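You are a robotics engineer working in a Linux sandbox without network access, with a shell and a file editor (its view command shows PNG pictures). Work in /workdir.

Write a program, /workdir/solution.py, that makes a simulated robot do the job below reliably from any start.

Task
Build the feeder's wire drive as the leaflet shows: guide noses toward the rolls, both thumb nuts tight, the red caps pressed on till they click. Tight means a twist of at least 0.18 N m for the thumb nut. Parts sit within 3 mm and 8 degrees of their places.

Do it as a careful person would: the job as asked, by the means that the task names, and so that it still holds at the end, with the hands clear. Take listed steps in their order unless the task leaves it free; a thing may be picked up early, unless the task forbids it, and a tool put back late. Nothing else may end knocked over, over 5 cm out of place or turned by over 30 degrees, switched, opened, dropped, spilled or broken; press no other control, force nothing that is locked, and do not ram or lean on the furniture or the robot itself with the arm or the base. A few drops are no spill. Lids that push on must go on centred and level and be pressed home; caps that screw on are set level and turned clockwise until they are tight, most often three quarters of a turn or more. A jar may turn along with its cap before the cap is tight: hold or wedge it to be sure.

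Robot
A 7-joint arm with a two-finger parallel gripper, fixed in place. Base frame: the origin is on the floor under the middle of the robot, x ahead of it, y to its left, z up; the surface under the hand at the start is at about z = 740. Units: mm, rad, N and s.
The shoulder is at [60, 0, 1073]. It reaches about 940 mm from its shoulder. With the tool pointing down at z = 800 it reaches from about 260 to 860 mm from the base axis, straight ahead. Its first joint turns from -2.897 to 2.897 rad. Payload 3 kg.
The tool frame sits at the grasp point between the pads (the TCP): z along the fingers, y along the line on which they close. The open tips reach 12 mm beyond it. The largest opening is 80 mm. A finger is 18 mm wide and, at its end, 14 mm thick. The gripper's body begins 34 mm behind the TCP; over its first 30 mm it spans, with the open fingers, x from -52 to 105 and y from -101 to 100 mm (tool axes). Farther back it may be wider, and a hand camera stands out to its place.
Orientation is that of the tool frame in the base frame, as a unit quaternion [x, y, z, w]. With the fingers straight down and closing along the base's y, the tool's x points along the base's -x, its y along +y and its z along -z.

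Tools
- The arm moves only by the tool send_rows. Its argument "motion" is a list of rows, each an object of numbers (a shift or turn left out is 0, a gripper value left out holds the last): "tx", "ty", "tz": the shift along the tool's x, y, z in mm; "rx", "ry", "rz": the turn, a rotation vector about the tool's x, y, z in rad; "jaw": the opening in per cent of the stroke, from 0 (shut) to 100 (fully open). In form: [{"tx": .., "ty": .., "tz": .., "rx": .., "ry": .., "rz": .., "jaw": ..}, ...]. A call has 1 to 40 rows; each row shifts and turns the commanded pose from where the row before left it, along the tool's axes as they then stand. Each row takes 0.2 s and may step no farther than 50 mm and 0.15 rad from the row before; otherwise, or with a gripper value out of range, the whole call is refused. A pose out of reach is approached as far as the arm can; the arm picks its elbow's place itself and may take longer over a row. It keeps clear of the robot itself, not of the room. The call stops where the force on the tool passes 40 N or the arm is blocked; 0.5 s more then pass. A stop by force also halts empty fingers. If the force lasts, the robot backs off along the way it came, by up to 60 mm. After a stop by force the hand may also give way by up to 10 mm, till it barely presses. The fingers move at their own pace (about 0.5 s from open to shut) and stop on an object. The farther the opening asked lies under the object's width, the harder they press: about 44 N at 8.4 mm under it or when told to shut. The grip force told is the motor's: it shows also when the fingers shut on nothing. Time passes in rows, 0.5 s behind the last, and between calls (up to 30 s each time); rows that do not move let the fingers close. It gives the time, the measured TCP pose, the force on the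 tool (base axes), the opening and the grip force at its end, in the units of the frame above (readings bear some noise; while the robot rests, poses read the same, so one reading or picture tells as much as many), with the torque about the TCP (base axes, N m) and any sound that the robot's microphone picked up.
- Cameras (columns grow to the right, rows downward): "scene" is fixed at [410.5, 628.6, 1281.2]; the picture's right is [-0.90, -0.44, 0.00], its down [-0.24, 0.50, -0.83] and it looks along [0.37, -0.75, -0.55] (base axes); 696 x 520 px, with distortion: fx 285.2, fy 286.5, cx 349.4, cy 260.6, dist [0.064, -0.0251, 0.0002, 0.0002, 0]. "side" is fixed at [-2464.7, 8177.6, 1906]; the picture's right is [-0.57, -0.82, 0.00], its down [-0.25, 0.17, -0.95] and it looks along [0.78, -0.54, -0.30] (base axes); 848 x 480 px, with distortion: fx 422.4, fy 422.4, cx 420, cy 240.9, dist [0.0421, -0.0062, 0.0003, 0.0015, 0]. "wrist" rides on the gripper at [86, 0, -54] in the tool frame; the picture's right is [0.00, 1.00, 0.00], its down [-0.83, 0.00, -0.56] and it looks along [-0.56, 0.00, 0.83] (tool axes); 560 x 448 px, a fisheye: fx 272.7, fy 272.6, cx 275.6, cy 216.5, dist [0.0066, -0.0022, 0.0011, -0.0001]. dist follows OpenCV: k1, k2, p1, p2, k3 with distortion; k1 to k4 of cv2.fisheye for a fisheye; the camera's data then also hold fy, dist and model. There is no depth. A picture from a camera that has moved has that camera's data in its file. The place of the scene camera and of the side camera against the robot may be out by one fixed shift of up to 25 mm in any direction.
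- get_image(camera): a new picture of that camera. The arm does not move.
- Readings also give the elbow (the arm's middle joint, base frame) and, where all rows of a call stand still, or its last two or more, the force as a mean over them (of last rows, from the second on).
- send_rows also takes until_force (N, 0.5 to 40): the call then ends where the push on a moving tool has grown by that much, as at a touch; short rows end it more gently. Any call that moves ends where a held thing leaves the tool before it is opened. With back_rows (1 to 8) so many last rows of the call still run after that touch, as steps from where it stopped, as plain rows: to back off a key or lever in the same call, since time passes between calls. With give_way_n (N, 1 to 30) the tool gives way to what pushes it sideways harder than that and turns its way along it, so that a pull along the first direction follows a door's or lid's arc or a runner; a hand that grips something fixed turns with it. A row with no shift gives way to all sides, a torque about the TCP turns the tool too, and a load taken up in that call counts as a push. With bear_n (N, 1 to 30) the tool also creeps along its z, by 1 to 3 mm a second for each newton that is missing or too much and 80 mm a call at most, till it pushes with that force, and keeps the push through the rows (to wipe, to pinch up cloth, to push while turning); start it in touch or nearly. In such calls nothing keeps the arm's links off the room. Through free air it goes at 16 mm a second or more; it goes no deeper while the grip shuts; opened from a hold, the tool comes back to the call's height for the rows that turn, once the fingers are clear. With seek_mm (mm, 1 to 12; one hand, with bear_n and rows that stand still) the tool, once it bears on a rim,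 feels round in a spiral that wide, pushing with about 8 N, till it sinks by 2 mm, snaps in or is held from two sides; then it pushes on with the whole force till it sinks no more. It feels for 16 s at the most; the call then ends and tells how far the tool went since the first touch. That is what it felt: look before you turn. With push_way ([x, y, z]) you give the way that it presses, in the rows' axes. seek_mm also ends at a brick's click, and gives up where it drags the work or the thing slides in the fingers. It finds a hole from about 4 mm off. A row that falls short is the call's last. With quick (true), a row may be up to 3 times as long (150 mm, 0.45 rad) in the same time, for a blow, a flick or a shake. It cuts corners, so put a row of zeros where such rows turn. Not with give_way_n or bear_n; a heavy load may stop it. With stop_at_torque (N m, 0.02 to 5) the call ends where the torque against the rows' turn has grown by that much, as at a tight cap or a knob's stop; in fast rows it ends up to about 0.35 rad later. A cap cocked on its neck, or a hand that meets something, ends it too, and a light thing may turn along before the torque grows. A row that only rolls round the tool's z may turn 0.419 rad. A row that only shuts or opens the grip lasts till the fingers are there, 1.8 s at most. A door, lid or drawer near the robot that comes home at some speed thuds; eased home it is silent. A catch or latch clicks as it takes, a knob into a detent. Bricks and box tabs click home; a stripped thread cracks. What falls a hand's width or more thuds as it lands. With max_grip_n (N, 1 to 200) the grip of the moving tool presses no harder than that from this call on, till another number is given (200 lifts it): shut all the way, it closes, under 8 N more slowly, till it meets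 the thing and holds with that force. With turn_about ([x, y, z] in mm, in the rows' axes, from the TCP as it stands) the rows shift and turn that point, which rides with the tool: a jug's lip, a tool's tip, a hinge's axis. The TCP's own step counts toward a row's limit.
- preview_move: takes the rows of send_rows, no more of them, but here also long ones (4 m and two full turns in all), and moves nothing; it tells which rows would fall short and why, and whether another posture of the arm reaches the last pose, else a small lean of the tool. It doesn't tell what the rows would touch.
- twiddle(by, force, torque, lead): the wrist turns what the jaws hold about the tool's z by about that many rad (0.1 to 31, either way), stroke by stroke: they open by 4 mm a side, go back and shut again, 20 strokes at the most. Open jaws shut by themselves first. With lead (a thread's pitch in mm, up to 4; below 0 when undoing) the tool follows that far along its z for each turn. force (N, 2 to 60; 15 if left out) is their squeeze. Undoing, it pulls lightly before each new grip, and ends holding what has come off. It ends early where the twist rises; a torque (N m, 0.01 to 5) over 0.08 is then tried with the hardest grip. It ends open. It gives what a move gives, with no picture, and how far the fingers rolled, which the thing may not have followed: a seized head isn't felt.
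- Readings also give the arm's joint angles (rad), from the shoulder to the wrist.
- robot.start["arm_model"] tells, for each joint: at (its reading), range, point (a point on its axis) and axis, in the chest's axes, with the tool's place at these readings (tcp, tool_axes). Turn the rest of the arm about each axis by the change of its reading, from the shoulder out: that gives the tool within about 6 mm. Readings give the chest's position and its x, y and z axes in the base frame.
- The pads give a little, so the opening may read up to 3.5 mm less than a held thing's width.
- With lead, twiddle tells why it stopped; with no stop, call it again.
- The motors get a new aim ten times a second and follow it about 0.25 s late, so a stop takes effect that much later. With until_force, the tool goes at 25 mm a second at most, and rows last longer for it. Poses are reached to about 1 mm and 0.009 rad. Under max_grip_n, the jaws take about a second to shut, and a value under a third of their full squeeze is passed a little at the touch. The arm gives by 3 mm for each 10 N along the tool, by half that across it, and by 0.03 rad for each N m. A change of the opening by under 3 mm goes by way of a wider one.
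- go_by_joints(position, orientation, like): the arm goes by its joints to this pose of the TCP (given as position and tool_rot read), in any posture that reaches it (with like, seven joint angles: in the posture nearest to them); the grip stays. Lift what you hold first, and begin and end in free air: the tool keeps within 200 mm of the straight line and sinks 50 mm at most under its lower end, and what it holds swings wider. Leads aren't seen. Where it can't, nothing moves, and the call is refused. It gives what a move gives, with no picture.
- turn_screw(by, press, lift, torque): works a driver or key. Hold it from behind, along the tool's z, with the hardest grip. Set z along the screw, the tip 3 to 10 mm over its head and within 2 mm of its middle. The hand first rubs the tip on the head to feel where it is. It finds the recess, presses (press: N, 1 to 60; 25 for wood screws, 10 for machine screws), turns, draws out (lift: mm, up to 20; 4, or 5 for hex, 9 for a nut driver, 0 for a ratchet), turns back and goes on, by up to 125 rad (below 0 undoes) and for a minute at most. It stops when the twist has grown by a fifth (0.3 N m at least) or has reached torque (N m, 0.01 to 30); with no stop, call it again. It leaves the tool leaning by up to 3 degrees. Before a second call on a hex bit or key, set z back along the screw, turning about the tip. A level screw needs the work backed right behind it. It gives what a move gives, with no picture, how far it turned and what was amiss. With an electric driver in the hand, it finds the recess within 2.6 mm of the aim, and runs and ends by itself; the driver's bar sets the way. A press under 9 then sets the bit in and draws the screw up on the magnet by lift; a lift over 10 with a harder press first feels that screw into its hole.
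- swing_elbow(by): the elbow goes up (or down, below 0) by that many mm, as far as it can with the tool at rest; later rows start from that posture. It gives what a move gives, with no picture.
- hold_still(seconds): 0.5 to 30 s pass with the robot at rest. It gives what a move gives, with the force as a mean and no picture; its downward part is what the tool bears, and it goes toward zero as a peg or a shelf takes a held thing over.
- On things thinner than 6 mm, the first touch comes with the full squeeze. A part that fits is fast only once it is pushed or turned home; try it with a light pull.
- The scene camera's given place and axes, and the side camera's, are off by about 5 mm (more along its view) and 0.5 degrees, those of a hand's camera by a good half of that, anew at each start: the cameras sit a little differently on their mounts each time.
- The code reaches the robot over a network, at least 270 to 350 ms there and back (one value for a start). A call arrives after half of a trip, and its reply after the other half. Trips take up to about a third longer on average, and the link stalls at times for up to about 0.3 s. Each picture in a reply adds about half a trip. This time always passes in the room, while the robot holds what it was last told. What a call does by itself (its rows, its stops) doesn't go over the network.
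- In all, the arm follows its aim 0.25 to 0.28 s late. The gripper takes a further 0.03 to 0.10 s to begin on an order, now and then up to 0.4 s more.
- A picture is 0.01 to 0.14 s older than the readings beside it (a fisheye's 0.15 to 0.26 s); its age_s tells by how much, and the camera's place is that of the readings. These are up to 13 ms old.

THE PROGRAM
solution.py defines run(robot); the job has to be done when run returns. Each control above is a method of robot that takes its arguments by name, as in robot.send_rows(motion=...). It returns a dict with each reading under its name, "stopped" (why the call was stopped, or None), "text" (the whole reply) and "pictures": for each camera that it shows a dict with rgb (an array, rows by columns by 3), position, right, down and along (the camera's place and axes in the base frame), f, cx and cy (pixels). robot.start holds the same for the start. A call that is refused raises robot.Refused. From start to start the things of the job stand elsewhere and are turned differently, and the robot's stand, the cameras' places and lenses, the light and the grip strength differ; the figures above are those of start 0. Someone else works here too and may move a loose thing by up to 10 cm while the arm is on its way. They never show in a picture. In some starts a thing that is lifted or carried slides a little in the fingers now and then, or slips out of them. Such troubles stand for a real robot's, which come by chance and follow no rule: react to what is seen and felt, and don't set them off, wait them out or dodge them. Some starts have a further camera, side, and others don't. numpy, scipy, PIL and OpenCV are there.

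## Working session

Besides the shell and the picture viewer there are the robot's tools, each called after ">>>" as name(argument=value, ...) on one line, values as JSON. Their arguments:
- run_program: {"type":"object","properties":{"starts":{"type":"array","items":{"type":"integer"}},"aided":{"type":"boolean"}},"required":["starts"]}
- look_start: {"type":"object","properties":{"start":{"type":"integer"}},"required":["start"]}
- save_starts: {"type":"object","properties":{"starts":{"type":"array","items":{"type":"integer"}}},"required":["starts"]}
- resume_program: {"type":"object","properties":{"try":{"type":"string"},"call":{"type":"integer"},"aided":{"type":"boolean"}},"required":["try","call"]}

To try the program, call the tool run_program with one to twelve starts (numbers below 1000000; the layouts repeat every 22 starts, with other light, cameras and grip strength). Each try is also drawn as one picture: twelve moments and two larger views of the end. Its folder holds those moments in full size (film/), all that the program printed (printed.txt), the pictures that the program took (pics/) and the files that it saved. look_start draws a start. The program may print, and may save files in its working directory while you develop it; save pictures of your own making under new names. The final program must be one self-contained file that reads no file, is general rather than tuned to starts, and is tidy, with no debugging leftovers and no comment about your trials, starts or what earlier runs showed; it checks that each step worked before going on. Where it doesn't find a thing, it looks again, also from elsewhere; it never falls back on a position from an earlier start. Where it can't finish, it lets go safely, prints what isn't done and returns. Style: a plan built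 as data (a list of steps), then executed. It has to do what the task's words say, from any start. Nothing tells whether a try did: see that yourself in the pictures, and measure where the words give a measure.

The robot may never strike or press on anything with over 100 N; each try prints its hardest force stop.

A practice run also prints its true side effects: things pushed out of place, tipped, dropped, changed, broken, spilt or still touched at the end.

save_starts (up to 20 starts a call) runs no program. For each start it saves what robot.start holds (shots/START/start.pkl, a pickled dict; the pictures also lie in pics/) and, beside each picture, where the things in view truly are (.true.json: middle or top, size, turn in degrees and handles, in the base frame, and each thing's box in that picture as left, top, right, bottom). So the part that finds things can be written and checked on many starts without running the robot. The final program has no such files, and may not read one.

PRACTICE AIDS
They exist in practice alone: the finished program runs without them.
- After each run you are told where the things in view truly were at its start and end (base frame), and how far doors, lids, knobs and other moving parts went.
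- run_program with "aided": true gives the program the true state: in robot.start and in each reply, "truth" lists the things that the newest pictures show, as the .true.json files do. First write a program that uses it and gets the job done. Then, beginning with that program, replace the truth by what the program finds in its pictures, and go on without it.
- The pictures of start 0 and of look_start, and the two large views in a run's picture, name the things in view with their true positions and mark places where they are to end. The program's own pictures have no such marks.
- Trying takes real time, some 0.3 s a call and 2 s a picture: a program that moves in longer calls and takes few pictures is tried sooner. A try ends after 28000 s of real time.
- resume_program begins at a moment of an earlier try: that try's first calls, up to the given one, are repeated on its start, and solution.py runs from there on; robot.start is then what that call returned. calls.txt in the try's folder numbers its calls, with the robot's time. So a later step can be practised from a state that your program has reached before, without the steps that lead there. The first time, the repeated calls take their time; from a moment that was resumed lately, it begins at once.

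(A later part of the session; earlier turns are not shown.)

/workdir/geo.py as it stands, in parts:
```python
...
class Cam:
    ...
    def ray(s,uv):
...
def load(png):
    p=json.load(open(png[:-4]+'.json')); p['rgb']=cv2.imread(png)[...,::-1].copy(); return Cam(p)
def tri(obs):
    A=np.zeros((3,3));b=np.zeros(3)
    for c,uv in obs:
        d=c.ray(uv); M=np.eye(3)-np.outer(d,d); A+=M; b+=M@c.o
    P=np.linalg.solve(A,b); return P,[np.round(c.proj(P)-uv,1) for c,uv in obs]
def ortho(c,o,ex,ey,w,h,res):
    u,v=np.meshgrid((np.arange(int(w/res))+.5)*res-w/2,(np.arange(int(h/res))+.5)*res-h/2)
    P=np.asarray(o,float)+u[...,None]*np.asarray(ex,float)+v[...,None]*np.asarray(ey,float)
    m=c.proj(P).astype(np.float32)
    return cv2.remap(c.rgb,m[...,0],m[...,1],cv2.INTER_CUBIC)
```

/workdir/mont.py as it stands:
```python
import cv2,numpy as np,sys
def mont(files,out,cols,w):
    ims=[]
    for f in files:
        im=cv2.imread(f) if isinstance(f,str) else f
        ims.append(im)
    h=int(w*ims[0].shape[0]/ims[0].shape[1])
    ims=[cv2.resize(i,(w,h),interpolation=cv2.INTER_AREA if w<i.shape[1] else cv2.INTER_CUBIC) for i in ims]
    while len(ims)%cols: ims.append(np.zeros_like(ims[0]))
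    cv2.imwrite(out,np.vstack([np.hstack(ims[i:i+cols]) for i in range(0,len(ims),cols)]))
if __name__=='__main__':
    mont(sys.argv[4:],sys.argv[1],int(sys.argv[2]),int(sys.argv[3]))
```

View /workdir/tmp/a.png

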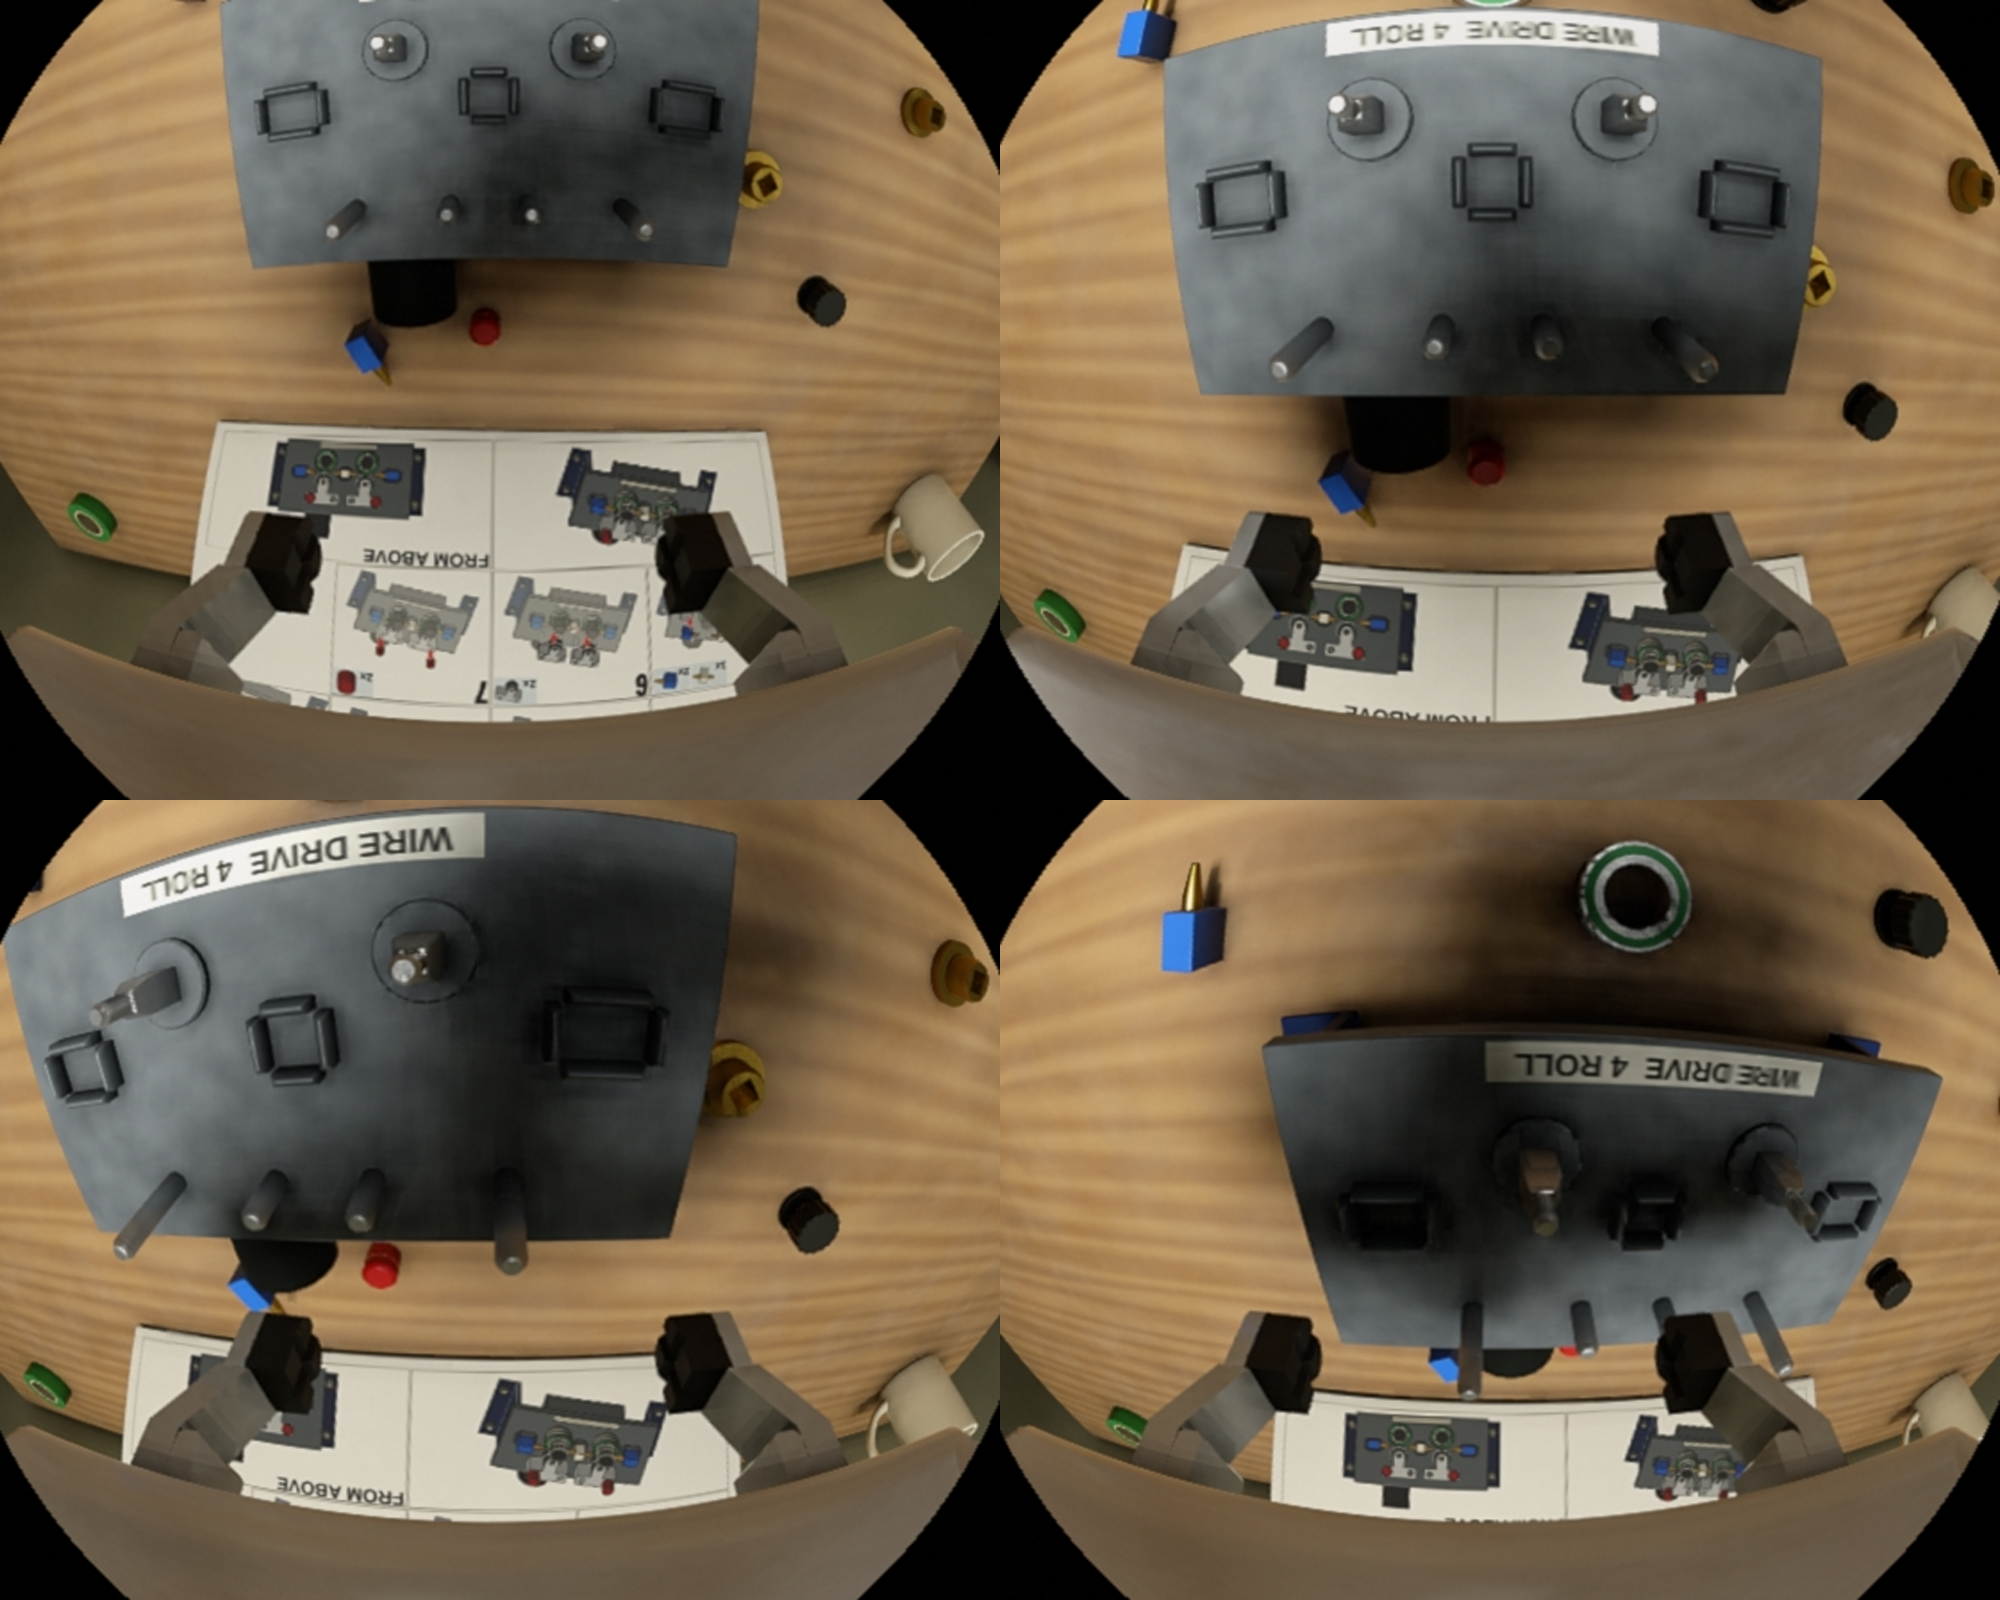

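```bash
cd /workdir; cat > base.py <<'E'
import numpy as np, cv2, json, time, pickle
from scipy.spatial.transform import Rotation as Rot
np.set_printoptions(suppress=True,linewidth=200)
DOWN=np.diag([-1.,1.,-1.])
CAM=np.array([86,0,-54.]); ALONG=np.array([-0.5619,0,0.8272])
def Rz(a): return Rot.from_rotvec([0,0,a]).as_matrix()
def Ry(a): return Rot.from_rotvec([0,a,0]).as_matrix()
def tool(yaw,pitch=0): return Rz(np.radians(yaw))@Ry(-np.radians(pitch))@DOWN
class Arm:
    def __init__(s,robot):
        s.r=robot; s.take(robot.start); s.cp=s.p.copy(); s.cR=s.R.copy(); s.log=[]; s.quiet=False
    def take(s,rep):
        s.rep=rep; s.p=np.array(rep['position'],float); s.R=Rot.from_quat(rep['tool_rot']).as_matrix(); return rep
    def rows(s,p0,R0,p1,R1,step=40,turn=0.12):
        rv=Rot.from_matrix(R0.T@R1).as_rotvec()
        n=int(max(1,np.ceil(np.linalg.norm(p1-p0)/step),np.ceil(np.linalg.norm(rv)/turn)))
        out=[];R=R0
        for i in range(n):
            t=R.T@(p1-p0)/n; r=rv/n
            out.append(dict(tx=t[0],ty=t[1],tz=t[2],rx=r[0],ry=r[1],rz=r[2])); R=R@Rot.from_rotvec(r).as_matrix()
        return [{k:float(v) for k,v in o.items()} for o in out]
    def go(s,p,R=None,jaw=None,step=40,wait=0,**kw):
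        R=s.cR if R is None else R; p=np.array(p,float)
        rows=s.rows(s.cp,s.cR,p,R,step)+[{'tx':0} for _ in range(wait)]
        if jaw is not None: rows[0]['jaw']=jaw/0.8
        for i in range(0,len(rows),40):
            rep=s.take(s.r.send_rows(motion=rows[i:i+40],**kw))
        s.cp,s.cR=p,R
        e=s.p-p; a=Rot.from_matrix(s.R@R.T).as_rotvec()
        if not s.quiet or rep['stopped']: print('go',np.round(p,1),'err',np.round(e,2),np.round(a,3),rep['stopped'],rep['time'],rep['force'],rep['gripper_width'],rep['joint angles'])
        return rep
    def pic(s,tag):
        r=s.r.get_image(camera='wrist'); s.log.append((tag,{k:v for k,v in s.rep.items() if k not in('pictures',)},r['pictures']['wrist'],r.get('truth')))
    def aim(s,t,d,yaw,pitch,tag):
        R=tool(yaw,pitch); c=np.array(t,float)-d*(R@Ry(0.25)@ALONG); s.go(c-R@CAM,R,wait=2); s.pic(tag)
    def save(s): pickle.dump(s.log,open('log.pkl','wb'))
E
cat base.py > solution.py; cat >> solution.py <<'E'
def run(robot):
    a=Arm(robot)
    P=np.array([680,0,900.])
    a.go(P)
    for i in range(2): a.go(P)
    for ax in range(3):
        for d in (.3,.3,.3,.3,-.3,-.3,-.3,-.3):
            P=P.copy();P[ax]+=d; a.go(P)
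    for d in ([20,0,0],[0,20,0],[0,0,20],[0,0,20]):
        a.go(P+d); a.go(P)
    a.quiet=True
    F=[703,0,800]
    for yaw,pitch,d in ((0,0,220),(40,0,190),(80,0,190),(120,0,190),(90,-20,200),(45,-20,200),(0,-20,200),(0,-35,220),(-45,-20,200),(-90,-20,200),(-120,0,190),(-80,0,190),(-40,0,190),(-60,25,180),(-30,30,180),(0,35,180),(30,30,180),(60,25,180),(0,0,300)):
        a.aim(F,d,yaw,pitch,'feeder')
    for name,t,y0 in (('hub',[653,278,750],0),('roll',[546,372,747],20),('nut',[581,127,752],40),('cap',[517,-44,749],0),('twin',[408,-115,753],-44),('end',[593,-157,753],-60),('arm',[537,-305,754],-14)):
        a.aim(t,230,y0,0,name)
        for yaw,pitch,d in ((0,-20,150),(0,-10,125),(-45,0,115),(0,0,115),(0,25,90),(-45,25,90)):
            a.aim(t,d,y0+yaw,pitch,name)
        if name=='arm':
            for yaw,pitch,d in ((-90,25,100),(-130,0,120),(-90,0,120)): a.aim(t,d,y0+yaw,pitch,name)
        a.go(a.cp+[0,0,120])
    a.save()
E
```

```text
(no output)
```

>>> run_program(starts=[0], aided=true)

```text
start 0: the program ran to its end; ended at 243 s after 184 calls; force stops 11, the hardest at 58 N; side effects: none; picture: runs/005_start0/film.png
truly, at the start (base frame, mm): roll hub middle [653.0, 278.0, 750.0], turned 0.0 degrees; drive roll middle [597.0, 0.0, 747.0], turned -134.0 degrees; end guide middle [593.0, -157.0, 753.0], turned 167.0 degrees; pressure arm middle [537.0, -305.0, 754.0], turned 76.0 degrees; roll hub middle [724.0, 151.0, 750.0], turned -52.0 degrees; drive roll middle [546.0, 372.0, 747.0], turned 148.0 degrees; end guide middle [838.0, -70.0, 753.0], turned 24.0 degrees; pressure arm middle [575.0, -417.0, 754.0], turned 48.0 degrees; twin guide middle [408.0, -115.0, 753.0], turned 46.0 degrees; thumb nut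 middle [794.0, 217.0, 752.0], turned -159.0 degrees; keeper cap middle [821.0, -3.0, 749.0], turned 179.0 degrees; thumb nut middle [581.0, 127.0, 752.0], turned -138.0 degrees; keeper cap middle [517.0, -44.0, 749.0], turned 139.0 degrees
truly, at the end (base frame, mm): roll hub middle [653.0, 278.0, 750.0], turned 0.0 degrees; drive roll middle [597.0, 0.0, 747.0], turned -134.0 degrees; end guide middle [593.0, -157.0, 753.0], turned 167.0 degrees; pressure arm middle [537.0, -305.0, 754.0], turned 76.0 degrees; roll hub middle [724.0, 151.0, 750.0], turned -52.0 degrees; drive roll middle [546.0, 372.0, 747.0], turned 148.0 degrees; end guide middle [838.0, -70.0, 753.0], turned 24.0 degrees; pressure arm middle [575.0, -417.0, 754.0], turned 48.0 degrees; twin guide middle [408.0, -115.0, 753.0], turned 46.0 degrees; thumb nut middle [794.0, 217.0, 752.0], turned -159.0 degrees; keeper cap middle [821.0, -3.0, 749.0], turned 179.0 degrees; thumb nut middle [581.0, 127.0, 752.0], turned -138.0 degrees; keeper cap middle [517.0, -44.0, 749.0], turned 139.0 degrees; leaflet middle [999.0, 0.0, 873.0], turned -91.0 degrees
.6 [-4.1, -4.0, 7.1] 79.6 [-0.742, 1.012, 0.901, 2.217, -2.461, 0.339, 1.635]
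go [699.9 278.  804.2] err [-177.23  -35.3   -36.06] [ 0.09  -0.677  1.102] stopped in row 8: the force on the tool passed its limit at 50 N (the readings are from after the stop); the commanded pose is now the measured one 104.5 [-0.3, 1.4, 1.6] 77.2 [-0.618, 0.906, 0.86, 2.224, -2.574, 0.309, 1.255]
go [690.3 278.  801.2] err [-168.28  -41.1   -31.6 ] [-0.081 -0.41   1.11 ] stopped in row 4: the force on the tool passed its limit at 40 N (the readings are from after the stop); the commanded pose is now the measured one 106.5 [0.7, -0.3, 8.8] 77.1 [-0.834, 1.124, 0.977, 2.244, -2.737, 0.342, 1.129]
go [604.9 393.4 816.8] err [-237.72 -214.45  -47.24] [ 0.094 -0.538  1.124] stopped in row 3: the force on the tool passed its limit at 40 N (the readings are from after the stop); the commanded pose is now the measured one 117.0 [2.3, -0.7, 5.9] 76.7 [-0.897, 0.754, 1.126, 2.745, -2.066, 0.763, 0.595]
go [596.7 390.4 802. ] err [-230.05 -213.34  -33.94] [ 0.105 -0.481  1.119] stopped in row 3: the force on the tool passed its limit at 48 N (the readings are from after the stop); the commanded pose is now the measured one 119.0 [0.1, -1.1, 5.0] 75.7 [-0.977, 0.798, 1.068, 2.733, -2.21, 0.604, 0.581]
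go [581.  384.7 798.2] err [-213.63 -221.25  -29.5 ] [ 0.04  -0.395  1.107] stopped in row 5: the force on the tool passed its limit at 48 N (the readings are from after the stop); the commanded pose is now the measured one 127.6 [-0.2, -1.3, 1.9] 75.7 [-1.292, 1.171, 0.888, 2.616, -2.69, 0.208, 0.443]
go [550.2 -77.2 803.2] err [195.12  22.78  17.34] [ 0.005 -0.336  1.409] stopped in row 6: the force on the tool passed its limit at 51 N (the readings are from after the stop); the commanded pose is now the measured one 163.7 [-0.5, 1.3, -0.2] 79.9 [-1.007, 1.129, 1.025, 1.737, -1.04, 0.71, -0.23]
go [563.9 -44.  803.2] err [177.47   3.2   21.54] [ 0.021 -0.358  1.046] stopped in row 6: the force on the tool passed its limit at 46 N (the readings are from after the stop); the commanded pose is now the measured one 166.2 [0.2, -0.7, 0.9] 76.2 [-1.033, 1.136, 1.049, 1.789, -1.159, 0.668, -0.553]
go [543.4 -70.4 800.2] err [196.74  15.06  23.4 ] [-0.045 -0.35   1.63 ] stopped in row 4: the force on the tool passed its limit at 40 N (the readings are from after the stop); the commanded pose is now the measured one 170.7 [-1.4, -1.0, 1.5] 75.9 [-1.23, 1.375, 1.117, 1.855, -1.061, 0.384, -0.656]
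```

```bash
cd /workdir; cut -c1-330 runs/005_start0/printed.txt | head -40 | sed -E 's/None.*//' 
```

```text
go [680.   0. 900.] err [ 1.1  0.8 -0.1] [0. 0. 0.] 
go [680.   0. 900.] err [ 0.5  1.8 -1.2] [0. 0. 0.] 
go [680.   0. 900.] err [ 0.5  1.7 -1.2] [0. 0. 0.] 
go [680.3   0.  900. ] err [0.9 0.7 0.1] [0. 0. 0.] 
go [680.6   0.  900. ] err [0.5 0.8 0. ] [0. 0. 0.] 
go [680.9   0.  900. ] err [ 1.8  0.5 -0.4] [0. 0. 0.] 
go [681.2   0.  900. ] err [ 1.5  0.5 -0.2] [0. 0. 0.] 
go [680.9   0.  900. ] err [ 1.8  0.5 -0.2] [0. 0. 0.] 
go [680.6   0.  900. ] err [ 0.9 -0.   0.5] [0. 0. 0.] 
go [680.3   0.  900. ] err [0.7 0.9 0.8] [0. 0. 0.] 
go [680.   0. 900.] err [1.  0.8 0.7] [0. 0. 0.] 
go [680.    0.3 900. ] err [0.5 0.9 0.6] [ 0.    -0.002  0.   ] 
go [680.    0.6 900. ] err [-0.1  1.3  0.2] [0. 0. 0.] 
go [680.    0.9 900. ] err [-0.1  0.9  0.2] [0. 0. 0.] 
go [680.    1.2 900. ] err [-0.1  0.6  0.2] [0. 0. 0.] 
go [680.    0.9 900. ] err [-0.1  0.9  0.2] [0. 0. 0.] 
go [680.    0.6 900. ] err [-0.1  1.2  0.2] [0. 0. 0.] 
go [680.    0.3 900. ] err [-0.1  1.5  0.2] [0. 0. 0.] 
go [680.  -0. 900.] err [0.5 0.6 0.1] [0. 0. 0.] 
go [680.   -0.  900.3] err [0.1 1.7 0. ] [0. 0. 0.] 
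go [680.   -0.  900.6] err [ 0.1  1.6 -0.3] [0. 0. 0.] 
go [680.   -0.  900.9] err [0.4 0.7 0.3] [0. 0. 0.] 
go [680.   -0.  901.2] err [0.4 0.8 0. ] [0. 0. 0.] 
go [680.   -0.  900.9] err [ 0.4  0.9 -1. ] [0. 0. 0.] 
go [680.   -0.  900.6] err [ 0.5  0.9 -0.5] [0. 0. 0.] 
go [680.   -0.  900.3] err [ 0.5  0.9 -0.3] [0. 0. 0.] 
go [680.  -0. 900.] err [ 0.1  0.9 -1. ] [0. 0. 0.] 
go [700.  -0. 900.] err [0.1 0.1 0.8] [0. 0. 0.] 
go [680.  -0. 900.] err [ 0.6  0.8 -0.1] [ 0.    -0.002  0.   ] 
go [680.  20. 900.] err [0.7 1.7 0.5] [0. 0. 0.] 
go [680.  -0. 900.] err [0.7 2.4 0.2] [0.002 0.    0.   ] 
go [680.  -0. 920.] err [ 0.8  2.1 -0.9] [0. 0. 0.] 
go [680.  -0. 900.] err [ 0.4  0.3 -0.9] [0. 0. 0.] 
go [680.  -0. 920.] err [ 0.5  1.  -0.6] [0. 0. 0.] 
go [680.  -0. 900.] err [ 0.9  0.7 -0.9] [0.    0.002 0.   ] 
go [715.7 278.  819.8] err [-186.3   -53.5   -60.74] [ 0.197 -0.726  0.729] stopped in row 2: the force on the tool passed its limit at 40 N (the readings are from after the stop); the commanded pose is now the measured one 97.5 [0.4, -1.1, -0.4] 80.0 [-0.175, 0.668, 0.419, 2.19, -1.93, 0.103, 1.279]
go [706.9 278.  805. ] err [-177.6   -54.2   -48.14] [ 0.234 -0.69   0.727] stopped in row 4: the force on the tool passed its limit at 48 N (the readings are from after the stop); the commanded pose is now the measured one 99.5 [-1.2, -2.7, 4.5] 79.9 [-0.433, 0.798, 0.661, 2.159, -2.435, 0.168, 1.627]
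go [686.2 244.8 804.2] err [-148.98  -26.52  -43.26] [ 0.032 -0.674  1.248] stopped in row 5: the force on the tool passed its limit at 58 N (the readings are from after the stop); the commanded pose is now the measured one 101.6 [-4.1, -4.0, 7.1] 79.6 [-0.742, 1.012, 0.901, 2.217, -2.461, 0.339, 1.635]
go [699.9 278.  804.2] err [-177.23  -35.3   -36.06] [ 0.09  -0.677  1.102] stopped in row 8: the force on the tool passed its limit at 50 N (the readings are from after the stop); the commanded pose is now the measured one 104.5 [-0.3, 1.4, 1.6] 77.2 [-0.618, 0.906, 0.86, 2.224, -2.574, 0.309, 1.255]
go [690.3 278.  801.2] err [-168.28  -41.1   -31.6 ] [-0.081 -0.41   1.11 ] stopped in row 4: the force on the tool passed its limit at 40 N (the readings are from after the stop); the commanded pose is now the measured one 106.5 [0.7, -0.3, 8.8] 77.1 [-0.834, 1.124, 0.977, 2.244, -2.737, 0.342, 1.129]
```

```bash
cd /workdir; python3 - <<'E'
from geo import *
L=pickle.load(open('runs/005_start0/log.pkl','rb'))
std=('time','position','tool_rot','force','wrist_t','gripper','finger_f','joint a','elbow','chest')
for i,(tag,rep,p,t) in enumerate(L[:20]):
    R=Rot.from_quat(rep['tool_rot']).as_matrix()
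    print(i,tag,rep['position'],np.round(np.degrees(np.arctan2(-R[0,1],R[1,1]))),rep['joint angles'],[l for l in rep['text'].split('\n') if not l.startswith(std)])
E
```

```text
0 feeder [714.0, 0.1, 952.5] -0.0 [0.134, 0.445, -0.15, 1.773, 0.08, 0.93, -0.051] ['mean force: [0.2, 0.13, 0.33]', "joints allow a turn about the tool's z of: [2.618, -4.189]"]
1 feeder [720.0, 14.8, 925.3] 40.0 [0.047, 0.497, -0.028, 1.758, 0.012, 0.89, -0.684] ['mean force: [-0.32, 0.27, 0.03]', "joints allow a turn about the tool's z of: [3.316, -3.491]"]
2 feeder [706.9, 21.9, 925.3] 80.0 [-0.054, 0.461, 0.096, 1.82, -0.054, 0.864, -1.333] ['mean force: [0.21, -0.15, -0.21]', "joints allow a turn about the tool's z of: [4.014, -2.793]"]
3 feeder [693.4, 19.4, 925.0] 120.0 [-0.162, 0.431, 0.211, 1.88, -0.12, 0.841, -1.986] ['mean force: [-0.6, -0.06, -0.1]', "joints allow a turn about the tool's z of: [4.712, -2.094]"]
4 feeder [703.2, 64.1, 919.7] 90.0 [0.194, 0.503, -0.021, 1.766, -0.408, 0.976, -1.147] ['mean force: [-0.24, -0.17, 0.06]', "joints allow a turn about the tool's z of: [4.014, -2.618]"]
5 feeder [747.0, 44.8, 919.7] 45.0 [0.187, 0.771, -0.093, 1.281, -0.154, 1.367, -0.623] ['mean force: [-0.26, -0.03, 0.09]', "joints allow a turn about the tool's z of: [2.967, -3.142]"]
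6 feeder [766.5, 0.3, 919.4] 0.0 [0.08, 0.946, -0.147, 0.965, 0.108, 1.583, -0.044] ['mean force: [-0.11, -0.09, -0.04]', "joints allow a turn about the tool's z of: [2.269, -3.84]"]
7 feeder [774.4, 0.5, 919.3] 0.0 [0.047, 1.148, -0.134, 0.593, 0.112, 1.805, -0.03] ['out of reach, approached as far as the arm can: row 1 (row 1: the arm is stretched; short by 4.0 mm and 0.035 rad)', "joints allow a turn about the tool's z of: [2.094, -3.665]"]
8 feeder [721.8, -43.6, 910.7] -45.0 [0.049, 0.578, -0.199, 1.667, 0.407, 1.025, 0.407] ['mean force: [0.01, -0.31, -0.46]', "joints allow a turn about the tool's z of: [1.745, -4.712]"]
9 feeder [678.7, -62.5, 901.9] -90.0 [0.052, 0.414, -0.223, 2.007, 0.742, 0.723, 0.824] ['mean force: [0.01, -0.27, 0.5]', "joints allow a turn about the tool's z of: [1.396, -5.585]"]
10 feeder [666.6, -18.0, 904.1] -120.0 [0.503, 0.387, -0.522, 2.145, 0.403, 0.482, 1.782] ['mean force: [0.04, -0.27, -0.11]', "joints allow a turn about the tool's z of: [0.698, -6.283]"]
11 feeder [681.3, -20.0, 906.8] -80.0 [0.36, 0.391, -0.389, 2.094, 0.302, 0.499, 1.155] ['mean force: [0.12, -0.41, -0.12]', "joints allow a turn about the tool's z of: [1.396, -5.585]"]
12 feeder [693.4, -12.9, 908.6] -39.0 [0.234, 0.4, -0.255, 2.054, 0.199, 0.504, 0.536] ['mean force: [0.25, -0.14, 0.05]', "joints allow a turn about the tool's z of: [2.094, -4.887]"]
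13 feeder [666.2, 24.3, 894.2] -59.0 [0.974, 0.543, -0.897, 2.255, -0.206, 0.197, 1.504] ['mean force: [-0.28, 0.18, 0.02]', "joints allow a turn about the tool's z of: [1.571, -5.76]"]
14 feeder [648.8, 18.9, 887.6] -30.0 [1.012, 0.618, -1.011, 2.405, -0.431, -0.258, 1.262] ['mean force: [-0.33, 0.16, -0.25]', "joints allow a turn about the tool's z of: [2.618, -5.934]"]
15 feeder [638.9, 3.9, 883.9] -6.0 [0.319, 0.456, -0.298, 2.492, 0.0, -0.576, 0.215] ['out of reach, approached as far as the arm can: row 5 (row 5: joint 6 at its end (1 is at the shoulder); short by 5.0 mm and 0.105 rad)', "joints allow a turn about the tool's z of: [2.094, -4.014]"]
16 feeder [649.9, -15.6, 888.5] 24.0 [-0.365, 0.461, 0.091, 2.274, -1.105, -0.386, 0.443] ['mean force: [0.03, 0.86, -0.32]', "joints allow a turn about the tool's z of: [4.189, -4.363]"]
17 feeder [667.7, -21.5, 894.2] 53.0 [-0.569, 0.735, 0.454, 1.576, -2.841, -0.572, 1.667] ['mean force: [0.14, -0.31, -0.4]', "joints allow a turn about the tool's z of: [0.524, -5.236]"]
18 feeder [661.9, -16.5, 916.3] 42.0 [-0.415, 0.62, 0.293, 1.623, -2.808, -0.572, 1.934] ['out of reach, approached as far as the arm can: row 3 (row 3: joint 5, 6 at its end (1 is at the shoulder); short by 12.0 mm and 0.122 rad)', "joints allow a turn about the tool's z of: [0.175, -5.585]"]
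19 hub [507.0, 205.9, 777.4] 42.0 [-0.452, 0.661, 0.672, 2.285, -2.381, 0.197, 1.625] ['mean force: [-0.26, 0.38, -0.53]', "joints allow a turn about the tool's z of: [1.396, -5.934]"]
```

```bash
cd /workdir; cat > ba.py <<'E'
from geo import *
from scipy.optimize import least_squares
import sys
np.set_printoptions(suppress=True,linewidth=200,precision=3)
def calib(cams,intr=False,verbose=True):
    sift=cv2.SIFT_create(3000,contrastThreshold=0.015)
    F=[]
    for c in cams:
        g=cv2.cvtColor(c.rgb,cv2.COLOR_RGB2GRAY); m=np.zeros_like(g); cv2.circle(m,(276,216),290,255,-1); m[280:]=0
        k,d=sift.detectAndCompute(g,m); F.append((np.array([x.pt for x in k])-0.25,d))
    M=[]
    bf=cv2.BFMatcher()
    for i in range(len(cams)):
        for j in range(i):
            if np.linalg.norm(cams[i].o-cams[j].o)<20: continue
            ms=[a for a,b in bf.knnMatch(F[i][1],F[j][1],k=2) if a.distance<0.7*b.distance]
            if not ms: continue
            a=F[i][0][[m.queryIdx for m in ms]]; b=F[j][0][[m.trainIdx for m in ms]]
            t=cams[j].o-cams[i].o; t/=np.linalg.norm(t)
            n=np.cross(t,cams[i].ray(a)); n/=np.linalg.norm(n,axis=1,keepdims=True)
            e=np.abs((n*cams[j].ray(b)).sum(1)); ok=e<0.05
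            if ok.sum()>5: M.append((i,j,a[ok],b[ok]))
    import copy
    def adj(c,x):
        c=copy.copy(c); c.o=c.o+c.R@x[:3]; c.R=c.R@Rot.from_rotvec(x[3:6]/1000).as_matrix()
        if len(x)>6:
            c.K=c.K+np.array([[x[6],0,x[8]],[0,x[7],x[9]],[0,0,0]]); c.d=c.d+[x[10]/1000,0,0,0]
        return c
    def res(x):
        C=[adj(c,x) for c in cams]; out=[]
        for i,j,a,b in M:
            t=C[j].o-C[i].o; t/=np.linalg.norm(t); ra=C[i].ray(a); rb=C[j].ray(b)
            n=np.cross(t,ra); n2=np.cross(t,rb)
            out.append(272*(n*rb).sum(1)/np.sqrt((n*n).sum(1)+(n2*n2).sum(1)))
        return np.concatenate(out)
    x=np.zeros(11 if intr else 6)
    for s in (2,0.3): x=least_squares(res,x,loss='cauchy',f_scale=s).x
    r=res(x)
    if verbose: print(len(r),'median before',np.median(abs(res(x*0))),'after',np.median(abs(r)),x)
    return x,adj
if __name__=='__main__':
    L=pickle.load(open(sys.argv[1],'rb'))
    cams=[Cam(l[2]) for l in L if l[0]=='feeder']
    for c,l in zip(cams,L):
        R=Rot.from_quat(l[1]['tool_rot']).as_matrix()
        print(R.T@(c.o-l[1]['position']),Rot.from_matrix(R.T@c.R).as_rotvec(),l[2]['age_s'])
    calib(cams); calib(cams,True)
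E
python3 ba.py runs/005_start0/log.pkl
```

```text
[ 85.7   0.  -54.2] [-0.467 -0.468  1.52 ] 0.196
[ 86.03   -0.474 -54.057] [-0.468 -0.47   1.521] 0.182
[ 86.139  -0.586 -54.012] [-0.467 -0.468  1.523] 0.205
[ 86.376  -0.702 -54.05 ] [-0.469 -0.466  1.521] 0.207
[ 86.311  -0.89  -54.308] [-0.467 -0.466  1.52 ] 0.197
[ 85.9    -0.383 -54.383] [-0.467 -0.469  1.519] 0.209
[ 85.571   0.264 -54.314] [-0.468 -0.468  1.52 ] 0.202
[ 85.568  -0.254 -54.328] [-0.465 -0.465  1.522] 0.205
[ 85.637   0.777 -54.575] [-0.466 -0.469  1.519] 0.204
[ 86.369   0.502 -54.194] [-0.467 -0.468  1.518] 0.193
[ 86.78    0.866 -53.919] [-0.468 -0.467  1.52 ] 0.213
[ 86.486   0.811 -54.09 ] [-0.468 -0.47   1.519] 0.192
[ 85.796   0.423 -54.002] [-0.467 -0.468  1.521] 0.188
[ 85.724   0.558 -53.997] [-0.467 -0.469  1.52 ] 0.194
[ 85.342   0.741 -53.999] [-0.466 -0.466  1.521] 0.207
[ 85.651   0.342 -53.735] [-0.466 -0.467  1.521] 0.206
[ 85.68    0.176 -53.66 ] [-0.468 -0.469  1.522] 0.196
[ 85.722  -0.403 -54.038] [-0.468 -0.467  1.519] 0.198
[ 85.642  -0.707 -54.002] [-0.467 -0.466  1.519] 0.191
7746 median before 0.8522806782219382 after 0.17896871413074206 [ 1.372  0.802 -1.855  2.501  0.337  2.882]
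7746 median before 0.8522806782219382 after 0.1739449090032896 [ 1.342  0.895 -2.755  3.261 -0.435  2.756  0.475  0.26  -0.253 -0.262 -0.562]
```

```bash
cd /workdir; python3 - <<'E'
from geo import *
np.set_printoptions(suppress=True,linewidth=200,precision=4)
L=pickle.load(open('runs/005_start0/log.pkl','rb'))
RC=Rot.from_matrix([Rot.from_quat(l[1]['tool_rot']).as_matrix().T@Cam(l[2]).R for l in L]).mean().as_matrix(); print(RC)
A=[];b=[]
for l in L:
    c=Cam(l[2]); R=c.R@RC.T
    A.append(np.c_[R,np.eye(3)]); b.append(c.o-l[1]['position'])
x=np.linalg.lstsq(np.vstack(A),np.concatenate(b),rcond=None)[0]; print(x,np.std(np.vstack(A)@x-np.concatenate(b)))
for s in range(10):
    d=pickle.load(open(f'shots/{s}/start.pkl','rb')); c=Cam(d['pictures']['wrist']); w=d['pictures']['wrist']
    print(c.o-d['position'],c.R[:,2],c.R[:,0],np.array(d['arm_model']['tcp'])+[0,0,1073]-d['position'],w['f'],w['cx'],w['cy'],w['dist'])
E
```

```text
[[-0.0006 -0.827  -0.5622]
 [ 1.     -0.0004 -0.0005]
 [ 0.0002 -0.5622  0.827 ]]
[ 86.243    0.0321 -53.89     0.6615   0.0902   0.3022] 0.34082641761612714
[-85.6   0.4  54.3] [ 0.5619 -0.0007 -0.8272] [ 0.0007  1.     -0.0004] [-0.1  0.2  0. ] 272.7 275.6 216.5 [ 0.0066 -0.0022  0.0011 -0.0001]
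[-87.3   0.2  54.2] [ 0.5619 -0.0006 -0.8272] [-0.0005  1.     -0.001 ] [0.  0.1 0.1] 272.7 275.6 216.5 [ 0.0066 -0.0022  0.0011 -0.0001]
[-85.8   1.   54.2] [ 0.5614  0.     -0.8276] [0.0009 1.     0.0007] [ 0.2 -0.2 -0.1] 272.7 275.6 216.5 [ 0.0066 -0.0022  0.0011 -0.0001]
[-86.   -1.   54.6] [ 0.5612  0.0005 -0.8277] [-0.0001  1.      0.0006] [ 0.2 -0.1  0.1] 272.7 275.6 216.5 [ 0.0066 -0.0022  0.0011 -0.0001]
[-87.4   0.3  54.2] [ 0.5612 -0.0007 -0.8277] [ 0.0005  1.     -0.0006] [-0.2 -0.2  0. ] 272.7 275.6 216.5 [ 0.0066 -0.0022  0.0011 -0.0001]
[-85.5   0.5  54. ] [ 0.5613  0.0014 -0.8276] [0.0005 1.     0.0021] [-0.1  0.2 -0.1] 272.7 275.6 216.5 [ 0.0066 -0.0022  0.0011 -0.0001]
[-85.9   1.   54.1] [ 0.5615  0.0005 -0.8275] [-0.      1.      0.0005] [-0.2  0.   0. ] 272.7 275.6 216.5 [ 0.0066 -0.0022  0.0011 -0.0001]
[-86.1  -0.6  54. ] [ 0.563  -0.0015 -0.8264] [ 0.0019  1.     -0.0005] [ 0.   0.2 -0.1] 272.7 275.6 216.5 [ 0.0066 -0.0022  0.0011 -0.0001]
[-86.1   1.   54.4] [ 0.5609 -0.0004 -0.8279] [0.0007 1.     0.    ] [0.1 0.2 0.1] 272.7 275.6 216.5 [ 0.0066 -0.0022  0.0011 -0.0001]
[-87.3  -0.2  54.2] [ 0.5619 -0.0012 -0.8272] [ 0.0011  1.     -0.0007] [ 0.  -0.1  0. ] 272.7 275.6 216.5 [ 0.0066 -0.0022  0.0011 -0.0001]
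```

```bash
cd /workdir; python3 - <<'E'
from geo import *
from ba import calib
import copy
np.set_printoptions(suppress=True,linewidth=200,precision=2)
L=pickle.load(open('runs/005_start0/log.pkl','rb'))
RC=Rot.from_matrix([Rot.from_quat(l[1]['tool_rot']).as_matrix().T@Cam(l[2]).R for l in L]).mean().as_matrix()
for l in L[:19]+L[19::3]:
    c=Cam(l[2]); R=c.R@RC.T; Rq=Rot.from_quat(l[1]['tool_rot']).as_matrix()
    print(l[0],np.array(l[1]['position']),c.o-l[1]['position']-R@[86,0,-54],Rot.from_matrix(R@Rq.T).as_rotvec()*1000)
cams=[Cam(l[2]) for l in L if l[0]=='feeder']
for c,l in zip(cams,L): c.o=l[1]['position']+c.R@RC.T@[86,0,-54]
calib(cams)
for c,l in zip(cams,L):
    Rq=Rot.from_quat(l[1]['tool_rot']).as_matrix(); c.R=Rq@RC; c.o=l[1]['position']+c.R@RC.T@[86,0,-54]
calib(cams)
E
```

```text
feeder [714.    0.1 952.5] [ 0.28 -0.03  0.17] [-0.24  0.31 -0.21]
feeder [720.   14.8 925.3] [ 0.39 -0.38  0.19] [ 0.83 -1.3  -0.74]
feeder [706.9  21.9 925.3] [ 0.72 -0.28 -0.02] [-0.25  0.59 -2.33]
feeder [693.4  19.4 925. ] [ 0.73 -0.05  0.  ] [-1.48  1.44 -0.14]
feeder [703.2  64.1 919.7] [ 0.82 -0.29  0.31] [-1.35  0.91 -0.01]
feeder [747.   44.8 919.7] [ 0.47 -0.06  0.38] [-0.12 -1.25  1.41]
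feeder [766.5   0.3 919.4] [0.58 0.31 0.2 ] [ 0.52 -0.84  0.06]
feeder [774.4   0.5 919.3] [ 0.23 -0.31 -0.08] [ 0.22  3.61 -1.27]
feeder [721.8 -43.6 910.7] [0.8  0.16 0.58] [-0.99  1.07  1.01]
feeder [678.7 -62.5 901.9] [0.54 0.28 0.43] [-0.46  0.37  2.3 ]
feeder [666.6 -18.  904.1] [1.24 0.19 0.16] [-0.43 -0.75  0.78]
feeder [681.3 -20.  906.8] [0.69 0.55 0.35] [-1.64  0.79  0.58]
feeder [693.4 -12.9 908.6] [0.35 0.15 0.01] [ 0.45  0.69 -0.83]
feeder [666.2  24.3 894.2] [0.55 0.05 0.27] [-0.55  0.26 -0.23]
feeder [648.8  18.9 887.6] [0.82 0.37 0.32] [1.08 1.34 0.38]
feeder [638.9   3.9 883.9] [ 0.51  0.27 -0.13] [ 0.3   2.   -0.22]
feeder [649.9 -15.6 888.5] [0.39 0.24 0.04] [ 1.64 -0.44 -0.93]
feeder [667.7 -21.5 894.2] [0.32 0.03 0.2 ] [-0.81 -0.5   1.32]
feeder [661.9 -16.5 916.3] [ 0.58 -0.2   0.05] [-1.23  1.41  1.55]
hub [507.  205.9 777.4] [0.6  0.08 0.03] [ 1.43  0.35 -0.2 ]
hub [537.2 218.3 760.9] [-0.21  2.16  0.59] [ 4.82 10.11 -6.34]
hub [539.4 216.5 777.4] [0.32 0.08 0.03] [-1.37  0.46 -0.86]
roll [366.6 177.1 768.1] [0.55 0.01 0.62] [-2.34 -4.28 -0.73]
roll [367.4 163.5 768.7] [ 1.44 -0.29  0.09] [-1.25 -5.1  -0.51]
nut [576.8 103.2 825. ] [0.56 0.14 0.38] [1.21 1.56 1.53]
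nut [584.6  93.1 807.6] [ 0.77 -0.06  0.01] [ 1.26  1.99 -1.1 ]
cap [ 692.7 -103.   909.3] [ 0.32 -0.13  0.03] [ 0.52  1.07 -0.22]
cap [745.3 -54.4 820.5] [0.51 0.18 0.09] [-1.06 -1.44 -5.93]
cap [740.1 -55.3 823.6] [ 0.4  -0.85 -0.6 ] [-3.22 -2.62 -0.3 ]
twin [ 826.9 -149.3  833.3] [ 0.77 -0.22 -0.26] [ 1.33  0.39 -0.28]
twin [ 816.6 -160.3  826.1] [0.61 0.11 0.06] [ 0.22  0.02 -0.71]
end [857.1  22.6 896.2] [ 0.59 -0.19  0.16] [ 0.14  0.18 -1.14]
end [850.9  17.9 878.1] [ 0.46 -0.04  0.11] [-0.9   0.26 -2.21]
arm [915.7 -64.2 994.3] [ 0.53 -0.43  0.28] [-0.89 -0.12 -1.5 ]
arm [923.9 -66.9 973. ] [ 0.75 -0.7   0.16] [-1.38  0.79  0.89]
arm [919.2 -73.2 967.2] [ 0.72 -0.01  0.01] [-0.79  0.17 -0.69]
arm [932.9 -91.5 976.1] [ 0.52 -0.16 -0.27] [ 0.05 -1.25 -0.96]
7747 median before 0.9356093843322455 after 0.19529697758600378 [ 1.34  0.54 -1.81  2.72  0.57  3.23]
7748 median before 0.958838619925419 after 0.2517455721090113 [ 1.41  0.74 -2.61  3.28  0.31  3.34]
```

```bash
cd /workdir; cat > c5.py <<'E'
from geo import *
from mont import mont
np.set_printoptions(suppress=True,linewidth=200,precision=2)
X=np.array([1.372,0.802,-1.855,2.501,0.337,2.882])
def adj(c,x=X):
    c.o=c.o+c.R@x[:3]; c.R=c.R@Rot.from_rotvec(x[3:6]/1000).as_matrix(); return c
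L=pickle.load(open('runs/005_start0/log.pkl','rb'))
cams=[adj(Cam(l[2])) for l in L if l[0]=='feeder']
c4={n:adj(load(f'runs/004_start0/pics/0{n}_wrist.png')) for n in (23,26,28,30,33,35)}
def grid(im,w,h,res,step=10,gain=1):
    im=np.clip((im[...,::-1]/255.)**(1/gain)*255,0,255).astype(np.uint8).copy()
    for u in np.arange(-(w/2//step)*step,w/2,step):
        x=int((u+w/2)/res); cv2.putText(im,'%d'%u,(x-8,12),0,0.38,(0,255,255),1)
        for v in np.arange(-(h/2//step)*step,h/2,step):
            y=int((v+h/2)/res); cv2.drawMarker(im,(x,y),(0,255,255),cv2.MARKER_CROSS,4)
            cv2.putText(im,'%d'%-v,(0,y+4),0,0.38,(0,255,255),1)
    return im
E
python3 - <<'E'
from c5 import *
def px(u,v): return (np.array([u%1000,v%800])+.5)*0.56-.5
for n,o in dict(bl=[(23,252,267),(26,1199,394),(28,101,1231),(33,1342,1344)],br=[(23,728,266),(26,1785,393),(28,669,1238),(33,1833,1322)],fl=[(26,1165,60),(28,7,929),(33,1263,1048)],fr=[(26,1821,58),(28,736,835),(33,1941,1078)],
 s1=[(23,378,43),(26,1337,104),(28,96,1017),(33,1546,1225)],s2=[(23,598,42),(26,1648,104),(28,403,971)],
 p1=[(23,332,231),(26,1280,369),(28,121,1251),(33,1470,1393)],p2=[(23,446,215),(26,1436,346),(28,255,1221),(33,1588,1351)],p3=[(23,532,215),(26,1549,346),(28,359,1222)],p4=[(23,645,231),(26,1705,369),(28,511,1264),(33,1786,1369)],
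 l1=[(26,1327,56),(28,125,916),(33,1486,1082)],l2=[(26,1659,55),(28,485,857),(33,1815,1096)],l3=[(26,1326,20),(28,121,882),(33,1486,1042)],l4=[(26,1659,20),(28,485,813),(33,1821,1063)]).items():
    print(n,*tri([(c4[k],px(u,v)) for k,u,v in o]))
E
```

```text
bl [ 759.68 -111.01  802.66] [array([0.2, 0.3]), array([ 0.3, -0.2]), array([-0.6,  0.5]), array([ 0. , -0.6])]
br [758.78 111.02 803.66] [array([ 0.3, -0.7]), array([ 0.6, -0.2]), array([0.9, 0.1]), array([-1.5,  0.6])]
fl [ 635.46 -111.33  800.21] [array([0.6, 0.2]), array([-1.1,  1.3]), array([ 0.6, -1.7])]
fr [635.46 111.72 801.61] [array([-0.4,  0.2]), array([-0.1,  0.2]), array([ 0.6, -0.1])]
s1 [670.27 -35.71 835.27] [array([-0.6, -0.6]), array([-0.3, -0.1]), array([1.3, 0.1]), array([0.1, 0.8])]
s2 [670.57  36.15 835.66] [array([ 0.8, -0.4]), array([-1.2, -0. ]), array([0.2, 0.8])]
p1 [735.34 -55.44 839.38] [array([ 0.1, -0.3]), array([-0.9, -0.3]), array([0.8, 0.2]), array([-0. ,  0.2])]
p2 [735.83 -15.57 822.65] [array([ 0.6, -0.1]), array([-0.8,  0.5]), array([-0.2, -0.3]), array([ 0.2, -0.1])]
p3 [735.63  16.22 823.1 ] [array([-0.2, -0.4]), array([0. , 0.4]), array([0.2, 0.1])]
p4 [735.66  56.02 839.08] [array([ 0.5, -0.6]), array([-0.4,  0.1]), array([0.5, 0.2]), array([-0.6,  0.3])]
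l1 [647.87 -49.5  802.51] [array([-0.6, -0.4]), array([0.2, 0.9]), array([ 0.6, -0.6])]
l2 [647.88  50.41 802.86] [array([-0.1, -0.2]), array([0.2, 0.2]), array([-0.1,  0. ])]
l3 [636.72 -49.39 803.23] [array([0. , 1.2]), array([-0.8, -0.8]), array([ 0.6, -0.4])]
l4 [636.72  50.21 802.8 ] [array([-0.8,  1. ]), array([-0.5, -0.4]), array([ 1.3, -0.4])]
```

```bash
cd /workdir; python3 - <<'E'
from c5 import *
O=np.array([697.5,0.25,0])
allc=cams[:13]+list(c4.values())
ims=[]
for z in (802.5,):
    st=[ortho(c,O+[0,0,z],[0,-1,0],[-1,0,0],290,210,0.15) for c in allc]
    ims.append(grid(np.median(st,0),290,210,0.15,gain=1.5))
cv2.imwrite('tmp/a.png',np.vstack(ims))
ims=[]
for x,y in ((670.4,36),(690.5,80),(690.5,0),(735.6,36)):
    for c in (cams[15],c4[35]):
        ims.append(grid(ortho(c,[x,y+.25,822.5],[0,-1,0],[0,0,-1],60,60,0.12),60,60,0.12,5,1.8))
mont(ims,'tmp/b.png',4,500)
E
```

```text
(no output)
```

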